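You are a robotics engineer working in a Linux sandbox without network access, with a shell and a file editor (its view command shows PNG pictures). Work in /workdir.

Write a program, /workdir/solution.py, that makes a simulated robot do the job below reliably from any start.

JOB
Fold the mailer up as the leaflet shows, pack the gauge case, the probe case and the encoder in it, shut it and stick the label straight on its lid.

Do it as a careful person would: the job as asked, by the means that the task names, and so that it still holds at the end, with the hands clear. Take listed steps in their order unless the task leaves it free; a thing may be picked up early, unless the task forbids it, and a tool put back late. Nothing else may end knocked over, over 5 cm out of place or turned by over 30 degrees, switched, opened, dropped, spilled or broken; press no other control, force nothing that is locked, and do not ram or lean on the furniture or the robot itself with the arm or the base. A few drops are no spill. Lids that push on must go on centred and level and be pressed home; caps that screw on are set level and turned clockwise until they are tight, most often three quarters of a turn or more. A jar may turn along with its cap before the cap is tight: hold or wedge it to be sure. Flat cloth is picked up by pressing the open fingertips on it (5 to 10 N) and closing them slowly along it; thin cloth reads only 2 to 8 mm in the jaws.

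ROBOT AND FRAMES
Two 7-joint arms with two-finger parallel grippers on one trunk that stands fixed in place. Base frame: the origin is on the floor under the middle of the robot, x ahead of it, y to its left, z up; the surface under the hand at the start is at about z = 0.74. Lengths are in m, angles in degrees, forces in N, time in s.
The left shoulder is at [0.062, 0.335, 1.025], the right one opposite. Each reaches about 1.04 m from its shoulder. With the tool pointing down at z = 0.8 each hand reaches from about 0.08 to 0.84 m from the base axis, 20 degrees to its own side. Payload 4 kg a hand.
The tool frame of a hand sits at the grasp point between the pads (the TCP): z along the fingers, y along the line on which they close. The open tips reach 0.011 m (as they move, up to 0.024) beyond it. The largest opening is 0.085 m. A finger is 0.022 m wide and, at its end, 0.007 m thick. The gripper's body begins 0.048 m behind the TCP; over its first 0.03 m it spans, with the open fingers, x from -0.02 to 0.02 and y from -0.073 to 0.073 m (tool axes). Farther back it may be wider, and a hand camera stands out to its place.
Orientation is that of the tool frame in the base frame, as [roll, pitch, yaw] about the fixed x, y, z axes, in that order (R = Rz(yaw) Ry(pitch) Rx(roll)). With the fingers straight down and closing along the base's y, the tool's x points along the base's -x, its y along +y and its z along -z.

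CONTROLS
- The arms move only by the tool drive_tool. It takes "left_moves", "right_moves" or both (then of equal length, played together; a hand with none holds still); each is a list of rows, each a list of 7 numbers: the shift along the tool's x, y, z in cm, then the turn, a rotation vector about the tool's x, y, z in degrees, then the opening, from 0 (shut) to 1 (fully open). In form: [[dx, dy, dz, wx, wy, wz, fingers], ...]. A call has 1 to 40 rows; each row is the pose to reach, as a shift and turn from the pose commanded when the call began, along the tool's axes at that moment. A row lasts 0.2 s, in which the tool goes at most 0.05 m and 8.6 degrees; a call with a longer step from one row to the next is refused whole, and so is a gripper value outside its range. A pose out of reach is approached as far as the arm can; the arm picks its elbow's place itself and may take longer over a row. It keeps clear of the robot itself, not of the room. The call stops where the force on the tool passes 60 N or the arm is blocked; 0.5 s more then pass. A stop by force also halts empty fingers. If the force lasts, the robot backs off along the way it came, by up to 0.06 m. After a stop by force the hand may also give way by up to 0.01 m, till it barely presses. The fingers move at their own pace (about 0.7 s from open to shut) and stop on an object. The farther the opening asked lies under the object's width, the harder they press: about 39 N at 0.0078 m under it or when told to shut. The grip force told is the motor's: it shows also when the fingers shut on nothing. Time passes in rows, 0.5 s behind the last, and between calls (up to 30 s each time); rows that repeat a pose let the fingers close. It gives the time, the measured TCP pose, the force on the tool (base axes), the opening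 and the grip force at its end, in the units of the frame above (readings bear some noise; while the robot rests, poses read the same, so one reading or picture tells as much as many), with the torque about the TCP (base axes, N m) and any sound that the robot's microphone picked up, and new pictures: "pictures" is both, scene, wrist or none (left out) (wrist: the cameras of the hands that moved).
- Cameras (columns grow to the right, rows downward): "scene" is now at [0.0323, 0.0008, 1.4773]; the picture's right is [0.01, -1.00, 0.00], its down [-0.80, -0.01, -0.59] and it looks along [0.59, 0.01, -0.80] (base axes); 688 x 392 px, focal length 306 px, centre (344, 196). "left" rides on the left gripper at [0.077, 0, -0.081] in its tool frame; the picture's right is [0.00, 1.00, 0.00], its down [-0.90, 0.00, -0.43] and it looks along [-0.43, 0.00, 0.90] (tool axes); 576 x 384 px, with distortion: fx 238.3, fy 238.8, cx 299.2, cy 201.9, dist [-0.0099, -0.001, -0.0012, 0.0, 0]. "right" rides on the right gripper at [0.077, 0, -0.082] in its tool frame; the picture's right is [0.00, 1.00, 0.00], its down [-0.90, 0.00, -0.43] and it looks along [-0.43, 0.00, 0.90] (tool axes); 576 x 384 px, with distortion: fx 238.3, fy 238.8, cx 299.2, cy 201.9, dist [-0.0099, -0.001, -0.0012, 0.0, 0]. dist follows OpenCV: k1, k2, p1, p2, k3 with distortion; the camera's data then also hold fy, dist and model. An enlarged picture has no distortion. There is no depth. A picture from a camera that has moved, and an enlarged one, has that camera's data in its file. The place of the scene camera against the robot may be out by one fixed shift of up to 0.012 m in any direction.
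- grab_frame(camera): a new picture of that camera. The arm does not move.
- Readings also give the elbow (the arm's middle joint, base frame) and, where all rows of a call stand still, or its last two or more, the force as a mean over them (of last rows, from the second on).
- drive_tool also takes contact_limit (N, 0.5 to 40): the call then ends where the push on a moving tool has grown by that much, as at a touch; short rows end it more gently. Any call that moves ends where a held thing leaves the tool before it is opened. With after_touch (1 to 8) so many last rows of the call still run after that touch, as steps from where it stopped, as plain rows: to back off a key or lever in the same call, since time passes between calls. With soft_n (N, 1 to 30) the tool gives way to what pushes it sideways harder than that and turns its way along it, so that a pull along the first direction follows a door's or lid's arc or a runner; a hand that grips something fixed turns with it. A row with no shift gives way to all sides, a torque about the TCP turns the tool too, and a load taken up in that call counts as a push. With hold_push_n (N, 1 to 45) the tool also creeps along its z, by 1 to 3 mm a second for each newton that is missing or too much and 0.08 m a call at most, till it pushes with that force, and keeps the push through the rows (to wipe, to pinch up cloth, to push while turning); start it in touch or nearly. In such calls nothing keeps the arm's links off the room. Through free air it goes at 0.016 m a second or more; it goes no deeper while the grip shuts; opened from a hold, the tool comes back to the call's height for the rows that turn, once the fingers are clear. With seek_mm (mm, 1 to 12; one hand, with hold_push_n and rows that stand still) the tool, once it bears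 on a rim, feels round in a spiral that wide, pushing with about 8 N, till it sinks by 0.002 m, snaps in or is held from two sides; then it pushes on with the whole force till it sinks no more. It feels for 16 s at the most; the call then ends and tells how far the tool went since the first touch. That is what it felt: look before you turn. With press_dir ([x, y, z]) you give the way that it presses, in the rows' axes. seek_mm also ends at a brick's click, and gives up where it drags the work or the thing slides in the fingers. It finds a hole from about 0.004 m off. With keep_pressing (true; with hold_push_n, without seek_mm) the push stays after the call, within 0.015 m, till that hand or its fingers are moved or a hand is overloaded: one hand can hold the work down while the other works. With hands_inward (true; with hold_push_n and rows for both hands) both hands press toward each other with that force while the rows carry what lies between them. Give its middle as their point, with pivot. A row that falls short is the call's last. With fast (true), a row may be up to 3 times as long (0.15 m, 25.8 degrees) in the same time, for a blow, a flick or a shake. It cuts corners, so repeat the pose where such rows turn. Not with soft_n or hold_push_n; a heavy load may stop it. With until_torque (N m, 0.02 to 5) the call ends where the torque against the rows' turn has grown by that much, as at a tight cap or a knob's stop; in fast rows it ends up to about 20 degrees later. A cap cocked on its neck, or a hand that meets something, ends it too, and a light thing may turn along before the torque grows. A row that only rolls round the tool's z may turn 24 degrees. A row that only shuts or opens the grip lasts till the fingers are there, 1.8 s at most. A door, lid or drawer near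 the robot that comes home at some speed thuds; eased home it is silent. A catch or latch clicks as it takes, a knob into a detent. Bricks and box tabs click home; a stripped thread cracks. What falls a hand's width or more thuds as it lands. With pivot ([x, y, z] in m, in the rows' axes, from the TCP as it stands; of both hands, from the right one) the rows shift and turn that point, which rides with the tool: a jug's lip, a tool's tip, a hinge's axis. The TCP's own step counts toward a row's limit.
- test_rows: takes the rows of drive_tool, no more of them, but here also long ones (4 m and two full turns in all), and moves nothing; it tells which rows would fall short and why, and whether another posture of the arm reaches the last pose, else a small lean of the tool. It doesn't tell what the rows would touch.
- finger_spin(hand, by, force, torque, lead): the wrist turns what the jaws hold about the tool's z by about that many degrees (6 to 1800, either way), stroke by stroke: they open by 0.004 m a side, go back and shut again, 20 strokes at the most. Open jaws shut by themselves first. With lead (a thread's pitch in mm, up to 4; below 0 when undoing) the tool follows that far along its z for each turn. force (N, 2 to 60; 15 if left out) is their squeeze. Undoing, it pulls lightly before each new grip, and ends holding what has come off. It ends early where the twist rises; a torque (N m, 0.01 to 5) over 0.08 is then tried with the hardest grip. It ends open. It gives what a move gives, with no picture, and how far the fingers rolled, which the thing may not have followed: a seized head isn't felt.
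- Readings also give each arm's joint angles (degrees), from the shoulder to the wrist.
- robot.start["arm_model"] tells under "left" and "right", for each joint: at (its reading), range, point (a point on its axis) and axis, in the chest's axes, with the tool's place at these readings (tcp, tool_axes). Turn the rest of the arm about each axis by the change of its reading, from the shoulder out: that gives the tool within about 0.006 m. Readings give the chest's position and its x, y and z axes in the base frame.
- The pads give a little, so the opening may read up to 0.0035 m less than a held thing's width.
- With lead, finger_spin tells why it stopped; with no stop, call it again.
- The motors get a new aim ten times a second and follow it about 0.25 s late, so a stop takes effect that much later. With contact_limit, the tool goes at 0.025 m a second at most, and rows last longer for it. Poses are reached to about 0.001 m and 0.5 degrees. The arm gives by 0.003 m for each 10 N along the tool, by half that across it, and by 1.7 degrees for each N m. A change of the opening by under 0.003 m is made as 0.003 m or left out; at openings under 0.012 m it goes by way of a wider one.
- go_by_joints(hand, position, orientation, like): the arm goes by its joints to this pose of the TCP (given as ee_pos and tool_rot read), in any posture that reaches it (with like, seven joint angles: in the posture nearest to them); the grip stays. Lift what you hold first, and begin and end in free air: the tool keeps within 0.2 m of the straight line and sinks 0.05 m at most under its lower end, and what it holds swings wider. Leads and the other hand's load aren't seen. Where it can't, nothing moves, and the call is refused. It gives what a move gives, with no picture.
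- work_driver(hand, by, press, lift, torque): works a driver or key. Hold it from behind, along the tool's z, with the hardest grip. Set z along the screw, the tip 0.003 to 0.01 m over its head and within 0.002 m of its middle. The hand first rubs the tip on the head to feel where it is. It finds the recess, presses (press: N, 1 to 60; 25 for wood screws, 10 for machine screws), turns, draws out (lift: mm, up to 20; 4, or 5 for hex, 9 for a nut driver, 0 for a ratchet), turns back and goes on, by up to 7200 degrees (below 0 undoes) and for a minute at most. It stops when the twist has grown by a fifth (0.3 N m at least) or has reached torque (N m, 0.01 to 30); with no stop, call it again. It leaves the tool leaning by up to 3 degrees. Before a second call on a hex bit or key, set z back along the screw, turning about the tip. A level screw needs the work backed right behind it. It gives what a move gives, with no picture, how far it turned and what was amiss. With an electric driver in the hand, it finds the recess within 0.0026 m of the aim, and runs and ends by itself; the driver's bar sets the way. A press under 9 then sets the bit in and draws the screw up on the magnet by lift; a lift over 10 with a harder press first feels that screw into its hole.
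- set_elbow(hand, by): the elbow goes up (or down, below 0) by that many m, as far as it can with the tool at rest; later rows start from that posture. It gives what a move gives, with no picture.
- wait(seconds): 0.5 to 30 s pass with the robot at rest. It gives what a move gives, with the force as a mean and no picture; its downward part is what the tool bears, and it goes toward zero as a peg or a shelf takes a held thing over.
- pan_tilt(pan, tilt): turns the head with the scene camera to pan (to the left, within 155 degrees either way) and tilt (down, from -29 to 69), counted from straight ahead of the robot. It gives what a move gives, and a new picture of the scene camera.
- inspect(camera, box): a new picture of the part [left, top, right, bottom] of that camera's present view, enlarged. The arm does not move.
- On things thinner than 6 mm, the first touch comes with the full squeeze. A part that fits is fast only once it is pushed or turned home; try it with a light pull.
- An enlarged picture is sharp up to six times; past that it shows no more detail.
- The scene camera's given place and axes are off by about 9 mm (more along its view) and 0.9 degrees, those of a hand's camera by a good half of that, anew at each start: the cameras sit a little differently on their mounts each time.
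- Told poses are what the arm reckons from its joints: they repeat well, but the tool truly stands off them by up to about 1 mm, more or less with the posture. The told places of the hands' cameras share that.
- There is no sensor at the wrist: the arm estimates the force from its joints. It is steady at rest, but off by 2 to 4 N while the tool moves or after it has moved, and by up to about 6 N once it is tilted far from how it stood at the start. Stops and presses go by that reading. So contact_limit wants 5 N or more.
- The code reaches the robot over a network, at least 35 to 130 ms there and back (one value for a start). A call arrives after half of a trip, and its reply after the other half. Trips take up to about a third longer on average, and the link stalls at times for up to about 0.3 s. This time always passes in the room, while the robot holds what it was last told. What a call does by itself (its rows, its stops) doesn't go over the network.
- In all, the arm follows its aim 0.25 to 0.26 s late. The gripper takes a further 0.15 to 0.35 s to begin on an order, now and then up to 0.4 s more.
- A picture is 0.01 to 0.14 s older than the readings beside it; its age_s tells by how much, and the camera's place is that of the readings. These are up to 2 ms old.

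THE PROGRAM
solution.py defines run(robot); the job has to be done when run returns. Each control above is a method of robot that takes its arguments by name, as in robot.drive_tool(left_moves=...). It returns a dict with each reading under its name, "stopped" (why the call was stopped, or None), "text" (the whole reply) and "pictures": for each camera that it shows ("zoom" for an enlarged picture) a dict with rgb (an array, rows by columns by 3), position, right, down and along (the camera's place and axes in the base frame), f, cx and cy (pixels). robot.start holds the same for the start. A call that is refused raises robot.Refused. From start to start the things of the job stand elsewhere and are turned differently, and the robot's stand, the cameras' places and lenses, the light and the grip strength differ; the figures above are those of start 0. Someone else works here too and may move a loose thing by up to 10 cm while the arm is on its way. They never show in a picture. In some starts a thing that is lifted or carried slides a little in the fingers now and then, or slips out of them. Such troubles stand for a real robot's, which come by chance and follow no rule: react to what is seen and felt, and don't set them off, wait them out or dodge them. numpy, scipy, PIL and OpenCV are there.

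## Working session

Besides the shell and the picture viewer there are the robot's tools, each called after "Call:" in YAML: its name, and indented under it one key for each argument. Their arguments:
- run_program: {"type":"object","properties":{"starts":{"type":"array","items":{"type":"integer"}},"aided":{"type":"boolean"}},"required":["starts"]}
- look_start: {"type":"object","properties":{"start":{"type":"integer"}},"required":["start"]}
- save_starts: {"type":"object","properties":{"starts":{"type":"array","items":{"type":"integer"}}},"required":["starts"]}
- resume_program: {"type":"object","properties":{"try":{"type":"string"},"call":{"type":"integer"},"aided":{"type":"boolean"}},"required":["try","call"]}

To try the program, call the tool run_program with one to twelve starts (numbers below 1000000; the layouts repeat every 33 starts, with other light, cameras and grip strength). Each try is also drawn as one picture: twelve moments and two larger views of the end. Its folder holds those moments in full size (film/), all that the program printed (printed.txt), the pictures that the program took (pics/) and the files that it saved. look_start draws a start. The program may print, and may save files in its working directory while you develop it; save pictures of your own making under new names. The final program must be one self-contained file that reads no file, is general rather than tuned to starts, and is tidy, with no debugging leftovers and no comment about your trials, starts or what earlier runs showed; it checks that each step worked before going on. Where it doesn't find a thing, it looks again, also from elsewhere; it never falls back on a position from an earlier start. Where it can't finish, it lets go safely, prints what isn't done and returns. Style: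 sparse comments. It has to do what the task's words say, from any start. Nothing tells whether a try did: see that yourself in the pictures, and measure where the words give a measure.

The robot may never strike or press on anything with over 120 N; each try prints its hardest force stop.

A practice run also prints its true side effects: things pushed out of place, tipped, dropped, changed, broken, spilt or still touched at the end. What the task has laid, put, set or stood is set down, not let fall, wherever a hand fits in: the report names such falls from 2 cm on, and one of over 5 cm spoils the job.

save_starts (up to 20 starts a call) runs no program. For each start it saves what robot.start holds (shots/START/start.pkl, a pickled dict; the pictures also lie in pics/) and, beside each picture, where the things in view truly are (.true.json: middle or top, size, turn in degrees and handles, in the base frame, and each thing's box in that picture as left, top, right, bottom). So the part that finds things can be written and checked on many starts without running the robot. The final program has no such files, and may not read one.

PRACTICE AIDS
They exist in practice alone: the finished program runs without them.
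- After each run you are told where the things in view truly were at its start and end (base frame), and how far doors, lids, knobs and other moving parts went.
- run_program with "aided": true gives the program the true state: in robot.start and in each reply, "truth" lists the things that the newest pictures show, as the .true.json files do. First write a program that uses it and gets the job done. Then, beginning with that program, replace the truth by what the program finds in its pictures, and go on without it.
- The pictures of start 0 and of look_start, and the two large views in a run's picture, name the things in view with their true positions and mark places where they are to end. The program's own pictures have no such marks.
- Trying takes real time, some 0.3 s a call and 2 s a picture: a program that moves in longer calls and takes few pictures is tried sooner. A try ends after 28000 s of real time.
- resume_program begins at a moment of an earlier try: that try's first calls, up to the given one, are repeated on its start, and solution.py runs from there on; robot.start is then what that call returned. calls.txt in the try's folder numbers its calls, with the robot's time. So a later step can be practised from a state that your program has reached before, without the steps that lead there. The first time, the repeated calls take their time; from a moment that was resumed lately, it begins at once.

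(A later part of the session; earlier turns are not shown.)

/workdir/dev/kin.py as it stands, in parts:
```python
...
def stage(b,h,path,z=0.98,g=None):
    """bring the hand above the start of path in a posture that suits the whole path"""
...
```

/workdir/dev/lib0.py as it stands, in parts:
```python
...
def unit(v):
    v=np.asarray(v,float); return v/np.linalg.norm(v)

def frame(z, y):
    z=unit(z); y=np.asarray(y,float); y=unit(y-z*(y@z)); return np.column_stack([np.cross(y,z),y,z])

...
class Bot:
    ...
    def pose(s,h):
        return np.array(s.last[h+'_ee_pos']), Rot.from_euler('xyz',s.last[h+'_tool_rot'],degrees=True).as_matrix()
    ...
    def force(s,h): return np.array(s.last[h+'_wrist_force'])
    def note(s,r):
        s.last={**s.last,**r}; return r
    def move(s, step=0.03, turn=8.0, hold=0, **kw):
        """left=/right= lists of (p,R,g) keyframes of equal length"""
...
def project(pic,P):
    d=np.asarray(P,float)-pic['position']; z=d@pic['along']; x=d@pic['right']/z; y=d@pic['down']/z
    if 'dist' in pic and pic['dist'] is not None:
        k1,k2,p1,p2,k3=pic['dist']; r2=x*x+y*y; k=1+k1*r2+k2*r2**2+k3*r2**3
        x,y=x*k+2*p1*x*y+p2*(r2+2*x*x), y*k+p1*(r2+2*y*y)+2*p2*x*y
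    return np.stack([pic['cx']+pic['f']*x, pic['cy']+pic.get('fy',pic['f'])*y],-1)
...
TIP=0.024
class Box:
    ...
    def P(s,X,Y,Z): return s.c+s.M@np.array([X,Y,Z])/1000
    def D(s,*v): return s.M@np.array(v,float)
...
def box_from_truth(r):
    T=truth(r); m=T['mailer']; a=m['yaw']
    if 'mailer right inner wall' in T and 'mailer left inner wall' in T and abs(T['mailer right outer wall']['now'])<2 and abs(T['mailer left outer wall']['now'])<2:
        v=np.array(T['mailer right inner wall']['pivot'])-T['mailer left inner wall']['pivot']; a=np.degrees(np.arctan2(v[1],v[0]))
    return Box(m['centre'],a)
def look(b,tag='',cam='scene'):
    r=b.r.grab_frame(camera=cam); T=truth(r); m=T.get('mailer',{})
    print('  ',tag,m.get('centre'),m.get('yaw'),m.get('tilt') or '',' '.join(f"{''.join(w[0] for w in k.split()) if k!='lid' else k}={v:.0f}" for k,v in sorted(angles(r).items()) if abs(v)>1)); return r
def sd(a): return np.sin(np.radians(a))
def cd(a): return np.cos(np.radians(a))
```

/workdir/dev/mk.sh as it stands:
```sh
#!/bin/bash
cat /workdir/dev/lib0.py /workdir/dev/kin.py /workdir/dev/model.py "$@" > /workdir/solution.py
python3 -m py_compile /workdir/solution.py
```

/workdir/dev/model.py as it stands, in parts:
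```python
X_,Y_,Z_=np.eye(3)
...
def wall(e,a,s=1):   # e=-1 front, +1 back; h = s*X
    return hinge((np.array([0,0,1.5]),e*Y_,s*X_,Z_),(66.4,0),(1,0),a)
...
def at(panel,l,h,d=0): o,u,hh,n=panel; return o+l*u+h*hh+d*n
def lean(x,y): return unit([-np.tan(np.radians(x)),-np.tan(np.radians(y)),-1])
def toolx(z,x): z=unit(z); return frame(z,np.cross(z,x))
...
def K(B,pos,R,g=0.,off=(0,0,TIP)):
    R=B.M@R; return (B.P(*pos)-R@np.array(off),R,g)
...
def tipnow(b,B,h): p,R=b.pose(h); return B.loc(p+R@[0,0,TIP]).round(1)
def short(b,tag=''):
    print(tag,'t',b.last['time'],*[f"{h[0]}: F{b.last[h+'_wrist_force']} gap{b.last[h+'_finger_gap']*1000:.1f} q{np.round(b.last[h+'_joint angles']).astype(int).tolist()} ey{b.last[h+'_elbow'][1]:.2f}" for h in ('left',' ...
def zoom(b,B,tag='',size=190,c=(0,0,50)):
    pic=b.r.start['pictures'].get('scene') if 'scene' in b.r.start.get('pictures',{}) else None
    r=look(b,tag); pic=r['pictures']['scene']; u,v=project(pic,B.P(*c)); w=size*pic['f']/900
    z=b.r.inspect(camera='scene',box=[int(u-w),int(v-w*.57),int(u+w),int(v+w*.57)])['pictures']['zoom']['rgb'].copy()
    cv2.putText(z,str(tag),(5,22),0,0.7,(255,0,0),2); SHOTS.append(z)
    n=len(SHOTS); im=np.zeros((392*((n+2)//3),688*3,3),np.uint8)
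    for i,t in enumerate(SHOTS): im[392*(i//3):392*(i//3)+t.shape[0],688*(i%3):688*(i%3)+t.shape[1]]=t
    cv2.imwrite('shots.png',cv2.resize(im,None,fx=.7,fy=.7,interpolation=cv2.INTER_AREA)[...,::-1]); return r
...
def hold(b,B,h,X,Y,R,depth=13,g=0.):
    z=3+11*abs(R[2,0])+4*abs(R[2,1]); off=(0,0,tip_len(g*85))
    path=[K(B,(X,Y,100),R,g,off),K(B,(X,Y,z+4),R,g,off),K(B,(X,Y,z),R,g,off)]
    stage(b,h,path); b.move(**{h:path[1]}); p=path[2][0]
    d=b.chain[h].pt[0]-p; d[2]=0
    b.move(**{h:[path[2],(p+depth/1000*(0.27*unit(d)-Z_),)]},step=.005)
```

Call:
resume_program:
  try: "016_start9"
  call: 53
  aided: true

```text
start 9: the program ran to its end; ended at 140 s after 51 calls; force stops 0; side effects: pk mailer is still touched; picture: runs/017_start9/film.png
truly, at the start (base frame, m): mailer middle [0.535, 0.012, 0.741], turned -88.0 degrees; gauge case middle [0.569, 0.414, 0.748], turned -107.0 degrees; mailer inside top [0.539, 0.012, 0.743], turned -88.0 degrees; probe case middle [0.703, 0.259, 0.748], turned -161.0 degrees; encoder middle [0.857, 0.192, 0.748], turned 159.0 degrees; label middle [0.756, -0.344, 0.815], turned -51.0 degrees; mailer right front ear middle [0.438, -0.128, 0.741], turned to -0.0 degrees (shut 90.0, open 0.0); mailer left front ear middle [0.427, 0.142, 0.741], turned to -0.0 degrees (shut 90.0, open 0.0); mailer right wall top middle [0.543, -0.175, 0.741], turned to 0.0 degrees (shut 90.0, open 0.0); mailer right outer wall middle [0.541, -0.134, 0.741], turned to -0.0 degrees (shut 90.0, open 0.0); mailer right inner wall middle [0.545, -0.215, 0.741], turned to 0.0 degrees (shut 90.0, open 0.0); mailer left wall top middle [0.527, 0.198, 0.741], turned to 0.0 degrees (shut 90.0, open 0.0); mailer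 left inner wall middle [0.525, 0.239, 0.741], turned to 0.0 degrees (shut 90.0, open 0.0); mailer left outer wall middle [0.529, 0.157, 0.741], turned to -0.0 degrees (shut 90.0, open 0.0); mailer front wall middle [0.431, 0.007, 0.741], turned to 0.0 degrees (shut 90.0, open 0.0); mailer right back ear middle [0.643, -0.119, 0.741], turned to 0.0 degrees (shut 90.0, open 0.0)
truly, at the end (base frame, m): mailer middle [0.537, 0.014, 0.741], turned -88.0 degrees; gauge case middle [0.569, 0.414, 0.748], turned -107.0 degrees; mailer inside top [0.541, 0.014, 0.743], turned -88.0 degrees; probe case middle [0.703, 0.259, 0.748], turned -161.0 degrees; encoder middle [0.857, 0.192, 0.748], turned 159.0 degrees; label middle [0.756, -0.344, 0.815], turned -51.0 degrees; mailer front wall middle [0.469, 0.011, 0.779], turned to 86.9 degrees (shut 90.0, open 0.0); mailer left outer wall middle [0.531, 0.159, 0.742], turned to 0.1 degrees (shut 90.0, open 0.0); mailer right inner wall middle [0.542, -0.11, 0.827], turned to 39.0 degrees (shut 90.0, open 0.0); mailer left front ear middle [0.446, 0.14, 0.777], turned to -35.0 degrees (shut 90.0, open 0.0); mailer back wall middle [0.641, 0.018, 0.741], turned to 0.0 degrees (shut 90.0, open 0.0); mailer right wall top middle [0.543, -0.142, 0.803], turned to 56.3 degrees (shut 90.0, open 0.0); mailer left back ear middle [0.634, 0.153, 0.742], turned to 0.1 degrees (shut 90.0, open 0.0); mailer left wall top middle [0.53, 0.2, 0.742], turned to -0.0 degrees (shut 90.0, open 0.0); mailer right front ear middle [0.503, -0.093, 0.779], turned to 88.7 degrees (shut 90.0, open 0.0); mailer right outer wall middle [0.543, -0.119, 0.77], turned to 50.2 degrees (shut 90.0, open 0.0)
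truly, parts that move: mailer right front ear turns from 90 (shut) to 0 (open) degrees: -0 at the start, -78.8 to 172 on the way, 88.7 at the end; mailer left front ear turns from 90 (shut) to 0 (open) degrees: -0 at the start, -78.8 to -0 on the way, -35 at the end; mailer right wall top turns from 90 (shut) to 0 (open) degrees: 0 at the start, 0 to 99.1 on the way, 56.3 at the end; mailer right outer wall turns from 90 (shut) to 0 (open) degrees: -0 at the start, -0 to 90.3 on the way, 50.2 at the end; mailer right inner wall turns from 90 (shut) to 0 (open) degrees: 0 at the start, 0 to 71.3 on the way, 39 at the end; mailer left wall top turns from 90 (shut) to 0 (open) degrees: 0 at the start, 0 to 0 on the way, -0 at the end; mailer left inner wall turns from 90 (shut) to 0 (open) degrees: 0 at the start, 0 to 0 on the way, -0 at the end; mailer left outer wall turns from 90 (shut) to 0 (open) degrees: -0 at the start, -0 to 0.6 on the way, 0.1 at the end
  stage left best 0.00 now 0.00 [[8, 31, -18, 82, -10, 60, -110], [8, 49, -18, 95, -10, 30, -102]]
hold t 84.6 l: F[-8.7, 3.6, 48.5] gap0.0 q[8, 49, -17, 96, -13, 29, -100] ey0.29 r: F[0.2, 0.5, 0.2] gap0.0 q[0, 38, -11, 94, 8, 49, -102] ey-0.34 
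  stage right best 0.00 now 0.00 [[-1, 28, -12, 82, 6, 70, -100], [1, 42, -24, 91, -5, 44, -103]]
lift t 91.6 l: F[-8.6, 3.7, 48.8] gap0.0 q[8, 49, -17, 96, -13, 29, -100] ey0.29 r: F[-1.2, -12.5, 0.2] gap0.0 q[4, 43, -9, 96, 11, 42, -106] ey-0.32 
    [0.536, 0.014, 0.741] -88.0  fw=87 lfe=-35 rfe=90 riw=9 rwt=9
   [ -3.  -13.5   5.6] [0.536, 0.014, 0.741] -88.0  fw=87 lfe=-35 rfe=90 riw=21 rwt=14
   [-0.1 -2.5  0.4] [0.536, 0.014, 0.741] -88.0  fw=87 lfe=-35 rfe=90 riw=24 row=12 rwt=14
   [-2.  -4.4  2. ] [0.536, 0.014, 0.741] -88.0  fw=87 lfe=-35 rfe=90 riw=36 row=10 rwt=20
   [-0.2 -5.2  1.5] [0.536, 0.014, 0.741] -88.0  fw=87 lfe=-35 rfe=90 riw=40 row=24 rwt=29
   [ 0.1 -5.2  1.1] [0.536, 0.014, 0.741] -88.0  fw=87 lfe=-35 rfe=90 riw=40 row=38 rwt=48
   [-1.  -2.8  2.5] [0.536, 0.014, 0.741] -88.0  fw=87 lfe=-35 rfe=90 riw=37 row=61 rwt=52
   [-1.3 -2.3  0.4] [0.536, 0.014, 0.741] -88.0  fw=87 lfe=-35 rfe=90 riw=31 row=82 rwt=45
    [0.537, 0.014, 0.741] -88.0  fw=87 lfe=-35 rfe=90 riw=19 rwt=25
  stage right best 0.10 now 8.35 [[-37, 47, -71, 83, 27, 71, 151], [3, 53, -43, 84, 40, 58, 126]]
    [0.537, 0.014, 0.741] -88.0  fw=87 lfe=-35 rfe=90 riw=26 row=88 rwt=38
   ([-1.4, -2.2, 0.6], 0.0536, None) [0.537, 0.014, 0.741] -88.0  fw=87 lfe=-35 rfe=90 riw=33 row=90 rwt=49
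   ([-1.1, -1.0, 2.1], 0.0461, None) [0.537, 0.014, 0.741] -88.0  fw=87 lfe=-35 rfe=90 riw=38 row=90 rwt=61
   ([-1.8, 0.5, 2.9], 0.038, None) [0.537, 0.014, 0.741] -88.0  fw=87 lfe=-35 rfe=90 riw=37 row=90 rwt=76
   ([-1.3, 0.2, 3.1], 0.0275, None) [0.537, 0.014, 0.741] -88.0  fw=87 lfe=-35 rfe=90 riw=37 row=90 rwt=99
   ([-0.2, 0.9, 4.9], 0.0203, None) [0.537, 0.014, 0.741] -88.0  fw=87 lfe=-35 rfe=90 riw=56 row=90 rwt=99
   ([0.3, 2.1, 5.9], 0.018, None) [0.537, 0.014, 0.741] -88.0  fw=87 lfe=-35 rfe=90 riw=64 row=89 rwt=98
   ([-1.3, 2.8, 6.5], 0.0173, None) [0.537, 0.014, 0.741] -88.0  fw=87 lfe=-35 rfe=90 riw=70 row=89 rwt=94
None [-0.3  1.9  8. ] 0.0173
   pinch [0.537, 0.014, 0.741] -88.0  fw=87 lfe=-35 rfe=90 riw=71 row=89 rwt=93
   done [0.537, 0.014, 0.741] -88.0  fw=87 lfe=-35 rfe=89 riw=39 row=50 rwt=56
```

View /workdir/runs/017_start9/shots.png

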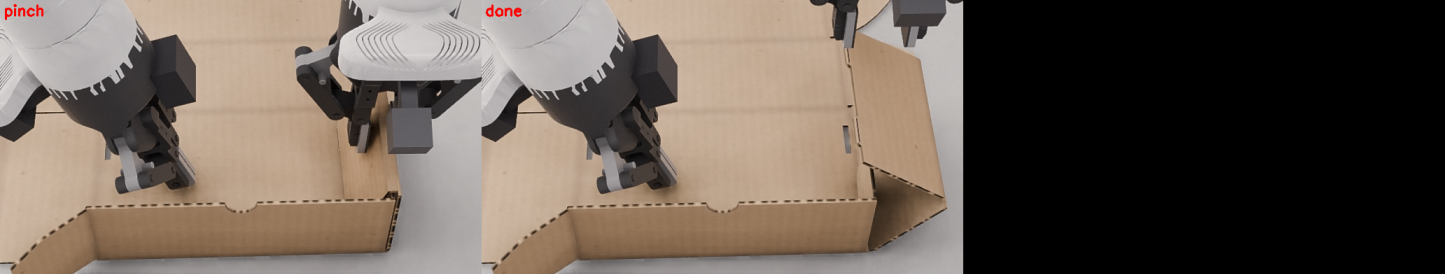

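```bash
cd /workdir; tail -14 runs/017_start9/calls.txt | cut -c1-120
cat > dev/e9.py <<'EOF'
def run(robot):
    b=Bot(robot); B=Box((0.537,0.014),-88); h='right'; s=1
    b.grip[h]=0.
    def rep(r): look(b,(b.force(h).tolist(),b.last[h+"_finger_gap"],r.get("sound"),tipnow(b,B,h).tolist()))
    p,R=b.cmd[h]; piv=B.P(110,0,46)
    for t in (6,12,18,24,12,0,-8):
        Q=Rot.from_rotvec(B.D(0,1,0)*t,degrees=True).as_matrix()
        rep(b.move(right=(piv+Q@(p-piv),Q@R,0.),turn=4,hold=2))
    b.move(**{h:(None,None,.4)},hold=2); b.move(**{h:(b.cmd[h][0]+[0,0,.12],)}); zoom(b,B,'done')
EOF
dev/mk.sh dev/roll.py dev/e9.py
```

```text
91 129.5 s grab_frame
92 131.2 s drive_tool
93 131.2 s grab_frame
94 132.9 s drive_tool
95 133.0 s grab_frame
96 134.5 s drive_tool
97 134.6 s grab_frame
98 136.2 s drive_tool
99 136.2 s grab_frame
100 136.3 s inspect
101 138.4 s drive_tool
102 139.8 s drive_tool
103 139.8 s grab_frame
104 139.9 s inspect
```

Call:
resume_program:
  try: "017_start9"
  call: 99
  aided: true

```text
start 9: the program ran to its end; ended at 151 s after 18 calls; force stops 0; side effects: pk mailer is still touched; picture: runs/018_start9/film.png
truly, at the start (base frame, m): mailer middle [0.535, 0.012, 0.741], turned -88.0 degrees; gauge case middle [0.569, 0.414, 0.748], turned -107.0 degrees; mailer inside top [0.539, 0.012, 0.743], turned -88.0 degrees; probe case middle [0.703, 0.259, 0.748], turned -161.0 degrees; encoder middle [0.857, 0.192, 0.748], turned 159.0 degrees; label middle [0.756, -0.344, 0.815], turned -51.0 degrees; mailer right front ear middle [0.438, -0.128, 0.741], turned to -0.0 degrees (shut 90.0, open 0.0); mailer left front ear middle [0.427, 0.142, 0.741], turned to -0.0 degrees (shut 90.0, open 0.0); mailer right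 wall top middle [0.543, -0.175, 0.741], turned to 0.0 degrees (shut 90.0, open 0.0); mailer right outer wall middle [0.541, -0.134, 0.741], turned to -0.0 degrees (shut 90.0, open 0.0); mailer right inner wall middle [0.545, -0.215, 0.741], turned to 0.0 degrees (shut 90.0, open 0.0); mailer left wall top middle [0.527, 0.198, 0.741], turned to 0.0 degrees (shut 90.0, open 0.0); mailer left inner wall middle [0.525, 0.239, 0.741], turned to 0.0 degrees (shut 90.0, open 0.0); mailer left outer wall middle [0.529, 0.157, 0.741], turned to -0.0 degrees (shut 90.0, open 0.0); mailer front wall middle [0.431, 0.007, 0.741], turned to 0.0 degrees (shut 90.0, open 0.0); mailer right back ear middle [0.643, -0.119, 0.741], turned to 0.0 degrees (shut 90.0, open 0.0)
truly, at the end (base frame, m): mailer middle [0.537, 0.013, 0.741], turned -88.0 degrees; gauge case middle [0.569, 0.414, 0.748], turned -107.0 degrees; mailer inside top [0.541, 0.014, 0.743], turned -88.0 degrees; probe case middle [0.703, 0.259, 0.748], turned -161.0 degrees; encoder middle [0.857, 0.192, 0.748], turned 159.0 degrees; label middle [0.756, -0.344, 0.815], turned -51.0 degrees; mailer front wall middle [0.469, 0.011, 0.779], turned to 87.4 degrees (shut 90.0, open 0.0); mailer left outer wall middle [0.532, 0.159, 0.742], turned to 0.1 degrees (shut 90.0, open 0.0); mailer right wall top middle [0.542, -0.092, 0.817], turned to 77.6 degrees (shut 90.0, open 0.0); mailer left front ear middle [0.447, 0.14, 0.777], turned to -35.0 degrees (shut 90.0, open 0.0); mailer back wall middle [0.642, 0.017, 0.741], turned to 0.0 degrees (shut 90.0, open 0.0); mailer left back ear middle [0.635, 0.152, 0.742], turned to 0.1 degrees (shut 90.0, open 0.0); mailer left wall top middle [0.53, 0.2, 0.742], turned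 to -0.0 degrees (shut 90.0, open 0.0); mailer right inner wall middle [0.541, -0.088, 0.781], turned to 101.7 degrees (shut 90.0, open 0.0); mailer right outer wall middle [0.542, -0.095, 0.779], turned to 89.7 degrees (shut 90.0, open 0.0); mailer right front ear middle [0.504, -0.093, 0.779], turned to 89.6 degrees (shut 90.0, open 0.0)
truly, parts that move: mailer right front ear turns from 90 (shut) to 0 (open) degrees: -0 at the start, -0 to 90 on the way, 89.6 at the end; mailer left front ear turns from 90 (shut) to 0 (open) degrees: -0 at the start, -35 to -0 on the way, -35 at the end; mailer right wall top turns from 90 (shut) to 0 (open) degrees: 0 at the start, 0 to 99.1 on the way, 77.6 at the end; mailer right outer wall turns from 90 (shut) to 0 (open) degrees: -0 at the start, -0 to 90.4 on the way, 89.7 at the end; mailer right inner wall turns from 90 (shut) to 0 (open) degrees: 0 at the start, 0 to 121.6 on the way, 101.7 at the end; mailer left wall top turns from 90 (shut) to 0 (open) degrees: 0 at the start, 0 to 0 on the way, -0 at the end; mailer left inner wall turns from 90 (shut) to 0 (open) degrees: 0 at the start, 0 to 0 on the way, -0 at the end; mailer left outer wall turns from 90 (shut) to 0 (open) degrees: -0 at the start, -0 to 0.1 on the way, 0.1 at the end
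   ([-1.6, 2.3, 5.7], 0.0124, None, [104.2, -0.9, 49.5]) [0.537, 0.014, 0.741] -88.0  fw=87 lfe=-35 rfe=90 riw=101 row=90 rwt=73
   ([0.2, 3.9, 8.3], 0.0137, None, [103.7, -0.7, 50.2]) [0.537, 0.014, 0.741] -88.0  fw=87 lfe=-35 rfe=90 riw=106 row=90 rwt=66
   ([-0.1, 5.6, 5.4], 0.016, None, [102.5, -0.8, 51.3]) [0.537, 0.014, 0.741] -88.0  fw=87 lfe=-35 rfe=90 riw=112 row=89 rwt=54
   ([0.6, 7.2, 7.3], 0.0184, None, [101.8, -0.7, 52.5]) [0.537, 0.013, 0.741] -88.0  fw=87 lfe=-35 rfe=90 riw=122 row=90 rwt=38
   ([0.8, 2.5, 8.2], 0.0137, None, [103.9, -0.8, 51.3]) [0.537, 0.013, 0.741] -88.0  fw=87 lfe=-35 rfe=90 riw=114 row=90 rwt=58
   ([-0.7, -2.8, 9.2], 0.0095, None, [105.6, -0.7, 49.9]) [0.537, 0.013, 0.741] -88.0  fw=87 lfe=-35 rfe=90 riw=109 row=90 rwt=71
   ([-2.7, -6.6, 12.1], 0.0121, None, [106.5, -0.7, 49.4]) [0.537, 0.013, 0.741] -88.0  fw=87 lfe=-35 rfe=90 riw=101 row=90 rwt=80
   done [0.537, 0.013, 0.741] -88.0  fw=87 lfe=-35 rfe=90 riw=102 row=90 rwt=78
```

```bash
cd /workdir
python3 - <<'EOF'
s=open('/workdir/dev/lib0.py').read()
s=s.replace("""        s.last={**s.last,**r}; return r""","""        for l in r.get('text','').split('\\n'):
            if any(w in l.lower() for w in ('sound','click','thud','heard','crack')): print('   SOUND',l[:150],[k for k in r if k not in s.last])
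        s.last={**s.last,**r}; return r""")
open('/workdir/dev/lib0.py','w').write(s)
EOF
cat > dev/fold.py <<'EOF'
def side(h): return 1 if h=='right' else -1
def other(h): return 'left' if h=='right' else 'right'
def away(b,B,h,z=.98):
    p,R=b.cmd[h]; up=p-R[:,2]*.06; s=side(h)
    b.move(**{h:[(up,),(np.array([up[0],up[1],max(z,up[2])]),),(np.array([.42,-s*.28,z]),)]},step=.045)
def press_dir(b,h,p):
    d=b.chain[h].pt[0]-p; d[2]=0; return 0.27*unit(d)-Z_
def back_wall(b,B):
    hold(b,B,'right',40,205,toolx(lean(20,-18),X_),15); short(b,'hold lid')
    Rt=lambda t,y=0: toolx(lean(-t,y),X_)
    def face(X,Y,Z,t=0,y=0): R=Rt(t,y); return K(B,np.array([-X,Y,Z])-11*R[:,0],R)
    pre=[face(175,215,60),face(175,215,8),face(173,215,-1)]
    path=[face(97+56*cd(a),215,56*sd(a)-1) for a in (0,5,10,20,30,42)]+[face(124,215,34,12),face(110,215,32,15)]
    stage(b,'left',pre+path); b.move(left=pre[1]); b.move(left=pre[2:]+path[:6],step=.006); look(b,b.force('left'))
    b.move(left=path[6:],step=.01); look(b,b.force('left'))
    b.move(left=[face(185,215,32,15),face(185,215,80,15)]); look(b,'wing')
    p,R=b.cmd['right']; b.move(right=(p+[0,0,.04],))
    hold(b,B,'right',-10,10,toolx(lean(28,-15),X_),15); short(b,'hold base')
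    def under(a,r,X,d,t,y):
        p=at(wall(1,a),r,-X,-1.5-d); return face(X,p[1],p[2],t,y)
    pre=[face(190,210,70,45),face(190,210,17,45),face(128,210,17,45)]
    path=[under(*k) for k in ((12,142,125,-8,45,0),(22,140,112,0,48,0),(32,138,92,10,50,0),(45,135,80,12,50,5),(60,130,75,10,50,8),(75,125,75,9,50,8),(90,120,75,8,50,8),(105,115,75,8,50,5))]
    stage(b,'left',pre+path); b.move(left=pre[1:],step=.015); look(b)
    for k in path: b.move(left=k,step=.012); look(b,b.force('left'))
    zoom(b,B,'raised',size=260,c=(0,40,100))
    b.move(left=path[-2:2:-1]); look(b,'back')
    p,R=b.cmd['right']; b.move(right=(p+[0,0,.04],))
    hold(b,B,'right',205,0,toolx(lean(20,0),X_),17,g=.9); short(b,'hold side')
    more=[under(*k) for k in ((60,130,70,10,50,8),(75,120,55,9,50,8),(90,100,35,8,48,8),(105,80,15,8,40,5),(120,68,0,8,25,0),(135,65,0,6,12,0),(150,65,0,4,5,0),(161,65,0,3,0,0))]
    for k in more: b.move(left=k,step=.012); look(b,b.force('left'))
    p=more[-1][0]; b.move(left=(p+.009*press_dir(b,'left',p),),step=.004,hold=2); zoom(b,B,b.force('left'),size=260,c=(0,0,50))
    b.move(left=more[::-1]); b.move(left=(b.cmd['left'][0]+[0,.15,0],)); away(b,B,'left'); zoom(b,B,'back up',size=260,c=(0,40,100))
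EOF
cat > dev/e10.py <<'EOF'
def run(robot):
    b=Bot(robot); B=box_from_truth(robot.start)
    back_wall(b,B)
EOF
dev/mk.sh dev/roll.py dev/fold.py dev/e10.py
```

```text
(no output)
```

Call:
run_program:
  starts: [9]
  aided: true

```text
start 9: the program ran to its end; ended at 92 s after 72 calls; force stops 0; side effects: pk mailer right inner is still touched; picture: runs/019_start9/film.png
truly, at the start (base frame, m): mailer middle [0.535, 0.012, 0.741], turned -88.0 degrees; gauge case middle [0.569, 0.414, 0.748], turned -107.0 degrees; mailer inside top [0.539, 0.012, 0.743], turned -88.0 degrees; probe case middle [0.703, 0.259, 0.748], turned -161.0 degrees; encoder middle [0.857, 0.192, 0.748], turned 159.0 degrees; label middle [0.756, -0.344, 0.815], turned -51.0 degrees; mailer right front ear middle [0.438, -0.128, 0.741], turned to -0.0 degrees (shut 90.0, open 0.0); mailer left front ear middle [0.427, 0.142, 0.741], turned to -0.0 degrees (shut 90.0, open 0.0); mailer right wall top middle [0.543, -0.175, 0.741], turned to 0.0 degrees (shut 90.0, open 0.0); mailer right outer wall middle [0.541, -0.134, 0.741], turned to -0.0 degrees (shut 90.0, open 0.0); mailer right inner wall middle [0.545, -0.215, 0.741], turned to 0.0 degrees (shut 90.0, open 0.0); mailer left wall top middle [0.527, 0.198, 0.741], turned to 0.0 degrees (shut 90.0, open 0.0); mailer left inner wall middle [0.525, 0.239, 0.741], turned to 0.0 degrees (shut 90.0, open 0.0); mailer left outer wall middle [0.529, 0.157, 0.741], turned to -0.0 degrees (shut 90.0, open 0.0); mailer front wall middle [0.431, 0.007, 0.741], turned to 0.0 degrees (shut 90.0, open 0.0); mailer right back ear middle [0.643, -0.119, 0.741], turned to 0.0 degrees (shut 90.0, open 0.0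)
truly, at the end (base frame, m): mailer middle [0.532, 0.005, 0.742], turned -92.0 degrees; gauge case middle [0.569, 0.414, 0.748], turned -107.0 degrees; mailer inside top [0.536, 0.005, 0.743], turned -92.0 degrees; probe case middle [0.703, 0.259, 0.748], turned -161.0 degrees; encoder middle [0.857, 0.192, 0.748], turned 159.0 degrees; label middle [0.756, -0.344, 0.815], turned -51.0 degrees; mailer right wall top middle [0.524, -0.181, 0.741], turned to -0.6 degrees (shut 90.0, open 0.0); mailer right inner wall middle [0.523, -0.222, 0.741], turned to 0.7 degrees (shut 90.0, open 0.0); mailer right outer wall middle [0.526, -0.141, 0.741], turned to -0.0 degrees (shut 90.0, open 0.0); mailer right back ear middle [0.629, -0.134, 0.742], turned to 0.1 degrees (shut 90.0, open 0.0); mailer right front ear middle [0.424, -0.125, 0.742], turned to 0.0 degrees (shut 90.0, open 0.0); mailer right lid wing middle [0.734, -0.129, 0.742], turned to 0.3 degrees (shut 90.0, open 0.0); mailer back wall middle [0.636, 0.001, 0.742], turned to 0.0 degrees (shut 90.0, open 0.0); mailer front wall middle [0.429, 0.01, 0.742], turned to 0.0 degrees (shut 90.0, open 0.0); mailer left inner wall middle [0.542, 0.232, 0.742], turned to -0.0 degrees (shut 90.0, open 0.0); label feeder middle [0.781, -0.324, 0.777], turned -51.0 degrees
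truly, parts that move: mailer right front ear turns from 90 (shut) to 0 (open) degrees: -0 at the start, -0 to -0 on the way, 0 at the end; mailer left front ear turns from 90 (shut) to 0 (open) degrees: -0 at the start, -0 to 0.1 on the way, 0 at the end; mailer right wall top turns from 90 (shut) to 0 (open) degrees: 0 at the start, -0.6 to 0 on the way, -0.6 at the end; mailer right outer wall turns from 90 (shut) to 0 (open) degrees: -0 at the start, -0 to -0 on the way, -0 at the end; mailer right inner wall turns from 90 (shut) to 0 (open) degrees: 0 at the start, 0 to 0.7 on the way, 0.7 at the end; mailer left wall top turns from 90 (shut) to 0 (open) degrees: 0 at the start, 0 to 0 on the way, 0 at the end; mailer left inner wall turns from 90 (shut) to 0 (open) degrees: 0 at the start, 0 to 0 on the way, -0 at the end; mailer left outer wall turns from 90 (shut) to 0 (open) degrees: -0 at the start, -0 to 0.1 on the way, 0 at the end
  stage right best 0.00 now 32.32 [[12, 49, -17, 51, 0, 58, -105], [11, 62, -17, 65, 1, 32, -101]]
hold lid t 18.5 l: F[0.1, 0.4, -0.3] gap85.1 q[-3, 12, -29, 90, 6, 80, 153] ey0.34 r: F[-2.3, 0.1, 15.7] gap0.0 q[11, 62, -16, 66, -1, 30, -100] ey-0.26 
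  stage left best 999.00 now 27.67 None
  !! left stopped None err mm [ -7.4   0.5 156.6]
   [-1.6  8.5  6.1] [0.536, 0.01, 0.742] -88.0  llw=37
   [ 1.  -1.6  0.3] [0.538, 0.007, 0.742] -89.0  llw=14
   wing [0.538, 0.007, 0.742] -89.0  llw=14
  stage right best 0.10 now 1.20 [[42, 27, 24, 94, -46, 46, -77], [27, 47, 2, 104, -80, 21, -35]]
hold base t 42.7 l: F[0.5, -1.8, 0.2] gap0.0 q[-2, 64, -14, 41, -2, 74, 84] ey0.35 r: F[-3.5, -1.5, 22.3] gap0.0 q[24, 47, -2, 105, -83, 18, -30] ey-0.21 
  stage left best 0.03 now 3.59 [[-9, 60, 5, 36, -49, 93, 101], [-4, 49, -2, 90, -58, 62, 126]]
    [0.533, 0.006, 0.741] -92.0  llw=16
   [-0.7 -0.8  0. ] [0.533, 0.006, 0.741] -92.0  llw=11
   [-2.4 -0.2 -0.2] [0.533, 0.006, 0.741] -92.0  llw=11
   [-1.   2.6 -0.9] [0.533, 0.006, 0.741] -92.0  llw=11
   [0.3 1.7 0.1] [0.533, 0.006, 0.741] -92.0  llw=11
   [-1.1  0.3 -2.2] [0.534, 0.006, 0.741] -92.0  llw=11
   [-2.3  0.3 -0.4] [0.534, 0.006, 0.741] -92.0  llw=11
   [-0.1 -0.4 -1.8] [0.534, 0.006, 0.741] -92.0  
   [-0.9 -0.8 -1.3] [0.534, 0.006, 0.741] -92.0  
   raised [0.534, 0.006, 0.741] -92.0  
   back [0.534, 0.006, 0.741] -92.0  llw=11
  stage right best 0.00 now 0.07 [[-10, 30, -21, 84, -10, 66, -92], [-9, 50, -20, 97, -9, 35, -84]]
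hold side t 71.2 l: F[-1.9, -0.1, 0.0] gap0.0 q[-3, 66, -1, 56, -52, 73, 110] ey0.36 r: F[-2.1, 1.3, 26.7] gap79.9 q[15, 48, 18, 99, -51, 46, -50] ey-0.26 
   [-0.9  0.8 -2. ] [0.532, 0.005, 0.742] -92.0  llw=11
   [-0.6  0.4 -0.8] [0.532, 0.005, 0.742] -92.0  llw=11
   [-1.1 -1.9 -0.8] [0.532, 0.005, 0.742] -92.0  llw=11
   [ 0.1  0.6 -2.4] [0.532, 0.005, 0.742] -92.0  
   [ 1.9 -0.1  0.8] [0.532, 0.005, 0.742] -92.0  
   [ 1.2 -0.1  0.3] [0.532, 0.005, 0.742] -92.0  
   [ 0.  -1.5  1.9] [0.532, 0.005, 0.742] -92.0  
   [ 1.5 -0.6  1.5] [0.532, 0.005, 0.742] -92.0  
   [ 0.1 -1.3  1.1] [0.532, 0.005, 0.742] -92.0  
   back up [0.532, 0.005, 0.742] -92.0
```

```bash
cd /workdir; head -22 runs/019_start9/printed.txt | cut -c1-170
```

```text
  stage right best 0.00 now 32.32 [[12, 49, -17, 51, 0, 58, -105], [11, 62, -17, 65, 1, 32, -101]]
hold lid t 18.5 l: F[0.1, 0.4, -0.3] gap85.1 q[-3, 12, -29, 90, 6, 80, 153] ey0.34 r: F[-2.3, 0.1, 15.7] gap0.0 q[11, 62, -16, 66, -1, 30, -100] ey-0.26 
  stage left best 999.00 now 27.67 None
  !! left stopped None err mm [ -7.4   0.5 156.6]
   [-1.6  8.5  6.1] [0.536, 0.01, 0.742] -88.0  llw=37
   [ 1.  -1.6  0.3] [0.538, 0.007, 0.742] -89.0  llw=14
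   wing [0.538, 0.007, 0.742] -89.0  llw=14
  stage right best 0.10 now 1.20 [[42, 27, 24, 94, -46, 46, -77], [27, 47, 2, 104, -80, 21, -35]]
hold base t 42.7 l: F[0.5, -1.8, 0.2] gap0.0 q[-2, 64, -14, 41, -2, 74, 84] ey0.35 r: F[-3.5, -1.5, 22.3] gap0.0 q[24, 47, -2, 105, -83, 18, -30] ey-0.21 
  stage left best 0.03 now 3.59 [[-9, 60, 5, 36, -49, 93, 101], [-4, 49, -2, 90, -58, 62, 126]]
    [0.533, 0.006, 0.741] -92.0  llw=16
   [-0.7 -0.8  0. ] [0.533, 0.006, 0.741] -92.0  llw=11
   [-2.4 -0.2 -0.2] [0.533, 0.006, 0.741] -92.0  llw=11
   [-1.   2.6 -0.9] [0.533, 0.006, 0.741] -92.0  llw=11
   [0.3 1.7 0.1] [0.533, 0.006, 0.741] -92.0  llw=11
   [-1.1  0.3 -2.2] [0.534, 0.006, 0.741] -92.0  llw=11
   [-2.3  0.3 -0.4] [0.534, 0.006, 0.741] -92.0  llw=11
   [-0.1 -0.4 -1.8] [0.534, 0.006, 0.741] -92.0  
   [-0.9 -0.8 -1.3] [0.534, 0.006, 0.741] -92.0  
   raised [0.534, 0.006, 0.741] -92.0  
   back [0.534, 0.006, 0.741] -92.0  llw=11
  stage right best 0.00 now 0.07 [[-10, 30, -21, 84, -10, 66, -92], [-9, 50, -20, 97, -9, 35, -84]]
```

View /workdir/runs/019_start9/shots.png

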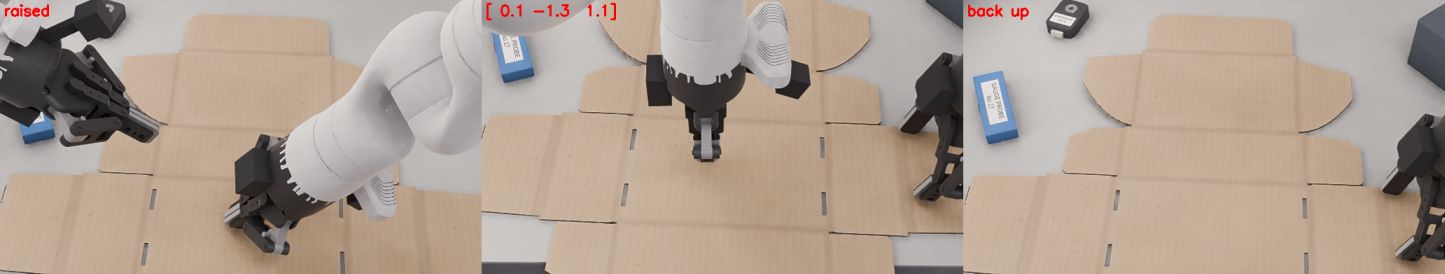

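```bash
cd /workdir
python3 - <<'EOF'
import json,glob,numpy as np
for i in range(20):
    T={}
    for f in sorted(glob.glob(f'/workdir/shots/{i}/pics/*.true.json')):
        for t in json.load(open(f))['things']: T.setdefault(t['name'],t)
    g=lambda n: (f"{T[n]['centre'][0]:.2f},{T[n]['centre'][1]:+.2f},{T[n]['yaw']:+4.0f}" if n in T else '-'*15)
    print(i,g('mailer'),'|',g('gauge case'),g('probe case'),g('encoder'),'|',g('label'),g('label feeder'),T.get('label feeder',{}).get('size'),[n for n in T if not n.startswith('mailer') and n not in('gauge case','probe case','encoder','label','label feeder')])
EOF
```

```text
0 0.54,+0.03,-117 | 0.46,+0.45,-179 0.44,+0.26, +62 0.75,+0.43,+147 | 0.57,-0.41,-100 --------------- None []
1 0.48,+0.01,-103 | 0.59,+0.34,-172 0.86,+0.31,+111 0.80,+0.15,-101 | 0.65,-0.36, -65 --------------- None []
2 0.49,+0.13,-103 | 0.69,+0.29,-147 0.84,+0.32,+131 0.71,+0.50, +82 | 0.77,-0.35,-125 --------------- None []
3 0.47,-0.07,-121 | 0.48,+0.34,+158 0.78,+0.09,+108 0.60,+0.23,+127 | 0.47,-0.49, -93 --------------- None []
4 0.53,+0.15, -86 | 0.38,+0.36, +54 0.66,+0.41,-144 0.49,+0.58,-109 | 0.69,-0.25, -98 --------------- None []
5 0.58,+0.08, -69 | 0.55,+0.52, -40 0.71,+0.52,+115 0.82,+0.36, -91 | 0.75,-0.31, -66 --------------- None []
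6 0.60,-0.05,-107 | 0.51,+0.30, -20 0.72,+0.47,-101 0.71,+0.33,+137 | 0.63,-0.37, -81 --------------- None []
7 0.50,-0.07, -94 | 0.62,+0.31, +23 0.78,+0.29, -19 0.82,+0.08,-120 | 0.75,-0.33, -83 --------------- None []
8 0.56,+0.20,-139 | 0.44,+0.50,-153 0.66,+0.50,-129 0.81,+0.41, -92 | 0.46,-0.40, -82 --------------- None []
9 0.54,+0.01, -88 | 0.57,+0.41,-107 0.70,+0.26,-161 0.86,+0.19,+159 | 0.76,-0.34, -51 --------------- None []
10 0.55,+0.03, -70 | 0.58,+0.51,  +6 0.81,+0.38, +40 0.52,+0.36, +69 | 0.74,-0.22,-106 --------------- None []
11 0.47,+0.07,-100 | 0.44,+0.38, +25 0.66,+0.32,-100 0.84,+0.21, -99 | 0.66,-0.39,-108 --------------- None []
12 0.59,-0.04, -92 | 0.89,+0.37,+142 0.63,+0.32, +30 0.64,+0.42,-170 | 0.73,-0.37,-124 --------------- None []
13 0.47,-0.01, -64 | 0.45,+0.48, +77 0.63,+0.45, +22 0.69,+0.29,  +3 | 0.59,-0.40, -53 --------------- None []
14 0.54,-0.09,-104 | 0.60,+0.27, +98 0.49,+0.22, +57 0.55,+0.37,+132 | 0.63,-0.48,-116 --------------- None []
15 0.52,-0.15, -85 | 0.48,+0.31, +88 0.66,+0.14,  -4 0.82,+0.21,-171 | 0.71,-0.45, -96 --------------- None []
16 0.51,-0.05,-117 | 0.61,+0.35,+144 0.75,+0.15,+126 0.49,+0.23,+138 | 0.58,-0.36,-126 --------------- None []
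17 0.57,-0.12, +30 | 0.71,+0.35, -38 0.53,+0.29,-167 0.75,+0.11,-154 | 0.51,-0.48,-125 --------------- None []
18 0.61,-0.11, -86 | 0.70,+0.35, +99 0.76,+0.45,  -8 0.74,+0.18, +91 | 0.73,-0.35,-114 --------------- None []
19 0.56,-0.04, -95 | 0.53,+0.46, -55 0.62,+0.39, +91 0.72,+0.24,-175 | 0.51,-0.38, -84 --------------- None []
```

```bash
cd /workdir; cat > dev/e11.py <<'EOF'
def run(robot):
    b=Bot(robot); pic=robot.start['pictures']['scene']; C=np.array(pic['position'])
    b.move(left=(np.array([.5,.4,1.0]),))
    tip=np.array([.56,.03,.93]); ims=[]
    z=np.array([0,1.,0]); mid=tip-z*.1; los=unit(mid-C); z=unit(z-los*(z@los))
    for name,y,g in (('x',los,0.),('y',np.cross(los,z),0.),('y',np.cross(los,z),1.)):
        R=frame(z,y)
        if R[2,0]<0: R=frame(z,-y)
        p=tip-z*TIP
        stage(b,'right',[(p,R,g)],z=.95); b.move(right=(p,R,g),hold=4)
        p,R=b.pose('right'); u,v=project(pic,mid)
        zp=robot.inspect(camera='scene',box=[int(u-75),int(v-55),int(u+75),int(v+55)])['pictures']['zoom']
        a=R[:,0] if name=='x' else R[:,1]
        L,W=np.meshgrid(np.arange(-10,250,.4),np.arange(110,-110,-.4))
        P=p+R[:,2]*(TIP-L[...,None]/1000)+a*W[...,None]/1000
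        uv=project(zp,P).astype(np.float32); im=cv2.remap(zp['rgb'],uv[...,0],uv[...,1],cv2.INTER_CUBIC)
        im=(255*(im/255.)**.6).astype(np.uint8)
        for l in range(0,250,20): x=int((l+10)/.4); im[::3,x]=(255,0,0); cv2.putText(im,str(l),(x+2,12),0,.4,(255,0,0),1)
        for w in range(-100,101,20): yy=int((110-w)/.4); im[yy,::3]=(255,0,0); cv2.putText(im,str(w),(2,yy-2),0,.4,(255,0,0),1)
        ims.append(im)
    cv2.imwrite('grip.png',np.hstack(ims)[...,::-1])
EOF
dev/mk.sh dev/e11.py
```

```text
(no output)
```

Call:
run_program:
  starts: [9]

```text
start 9: the program ran to its end; ended at 25 s after 12 calls; force stops 0; side effects: none; picture: runs/020_start9/film.png
truly, at the start (base frame, m): mailer middle [0.535, 0.012, 0.741], turned -88.0 degrees; gauge case middle [0.569, 0.414, 0.748], turned -107.0 degrees; mailer inside top [0.539, 0.012, 0.743], turned -88.0 degrees; probe case middle [0.703, 0.259, 0.748], turned -161.0 degrees; encoder middle [0.857, 0.192, 0.748], turned 159.0 degrees; label middle [0.756, -0.344, 0.815], turned -51.0 degrees; mailer right front ear middle [0.438, -0.128, 0.741], turned to -0.0 degrees (shut 90.0, open 0.0); mailer left front ear middle [0.427, 0.142, 0.741], turned to -0.0 degrees (shut 90.0, open 0.0); mailer right wall top middle [0.543, -0.175, 0.741], turned to 0.0 degrees (shut 90.0, open 0.0); mailer right outer wall middle [0.541, -0.134, 0.741], turned to -0.0 degrees (shut 90.0, open 0.0); mailer right inner wall middle [0.545, -0.215, 0.741], turned to 0.0 degrees (shut 90.0, open 0.0); mailer left wall top middle [0.527, 0.198, 0.741], turned to 0.0 degrees (shut 90.0, open 0.0); mailer left inner wall middle [0.525, 0.239, 0.741], turned to 0.0 degrees (shut 90.0, open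 0.0); mailer left outer wall middle [0.529, 0.157, 0.741], turned to -0.0 degrees (shut 90.0, open 0.0); mailer front wall middle [0.431, 0.007, 0.741], turned to 0.0 degrees (shut 90.0, open 0.0); mailer right back ear middle [0.643, -0.119, 0.741], turned to 0.0 degrees (shut 90.0, open 0.0)
truly, at the end (base frame, m): mailer middle [0.535, 0.012, 0.741], turned -88.0 degrees; gauge case middle [0.569, 0.414, 0.748], turned -107.0 degrees; mailer inside top [0.539, 0.012, 0.743], turned -88.0 degrees; probe case middle [0.703, 0.259, 0.748], turned -161.0 degrees; encoder middle [0.857, 0.192, 0.748], turned 159.0 degrees; label middle [0.756, -0.344, 0.815], turned -51.0 degrees; mailer back wall middle [0.639, 0.016, 0.741], turned to -0.0 degrees (shut 90.0, open 0.0); mailer front wall middle [0.431, 0.007, 0.741], turned to 0.0 degrees (shut 90.0, open 0.0); mailer right outer wall middle [0.541, -0.134, 0.741], turned to -0.0 degrees (shut 90.0, open 0.0); mailer right back ear middle [0.643, -0.119, 0.741], turned to 0.0 degrees (shut 90.0, open 0.0); mailer left outer wall middle [0.529, 0.157, 0.741], turned to -0.0 degrees (shut 90.0, open 0.0); mailer left back ear middle [0.632, 0.151, 0.741], turned to 0.0 degrees (shut 90.0, open 0.0); mailer right front ear middle [0.438, -0.128, 0.741], turned to -0.0 degrees (shut 90.0, open 0.0); mailer right wall top middle [0.543, -0.175, 0.741], turned to 0.0 degrees (shut 90.0, open 0.0); mailer lid middle [0.741, 0.021, 0.741], turned to -0.0 degrees (shut 90.0, open 0.0); mailer left front ear middle [0.427, 0.142, 0.741], turned to -0.0 degrees (shut 90.0, open 0.0)
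truly, parts that move: mailer right front ear turns from 90 (shut) to 0 (open) degrees: -0 at the start, -0 to -0 on the way, -0 at the end; mailer left front ear turns from 90 (shut) to 0 (open) degrees: -0 at the start, -0 to -0 on the way, -0 at the end; mailer right wall top turns from 90 (shut) to 0 (open) degrees: 0 at the start, 0 to 0 on the way, 0 at the end; mailer right outer wall turns from 90 (shut) to 0 (open) degrees: -0 at the start, -0 to -0 on the way, -0 at the end; mailer right inner wall turns from 90 (shut) to 0 (open) degrees: 0 at the start, 0 to 0 on the way, 0 at the end; mailer left wall top turns from 90 (shut) to 0 (open) degrees: 0 at the start, 0 to 0 on the way, 0 at the end; mailer left inner wall turns from 90 (shut) to 0 (open) degrees: 0 at the start, 0 to 0 on the way, 0 at the end; mailer left outer wall turns from 90 (shut) to 0 (open) degrees: -0 at the start, -0 to -0 on the way, -0 at the end
  stage right best 0.04 now 0.05 [[-12, 60, -25, 99, -84, 65, 109], [-12, 62, -24, 98, -83, 65, 111]]
  stage right best 0.05 now 6.03 [[-4, 57, -11, 99, 90, -76, 20], [-4, 60, -11, 99, 90, -76, 22]]
  stage right best 0.05 now 0.05 [[-4, 57, -11, 99, 90, -76, 20], [-4, 60, -11, 99, 90, -76, 22]]
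```

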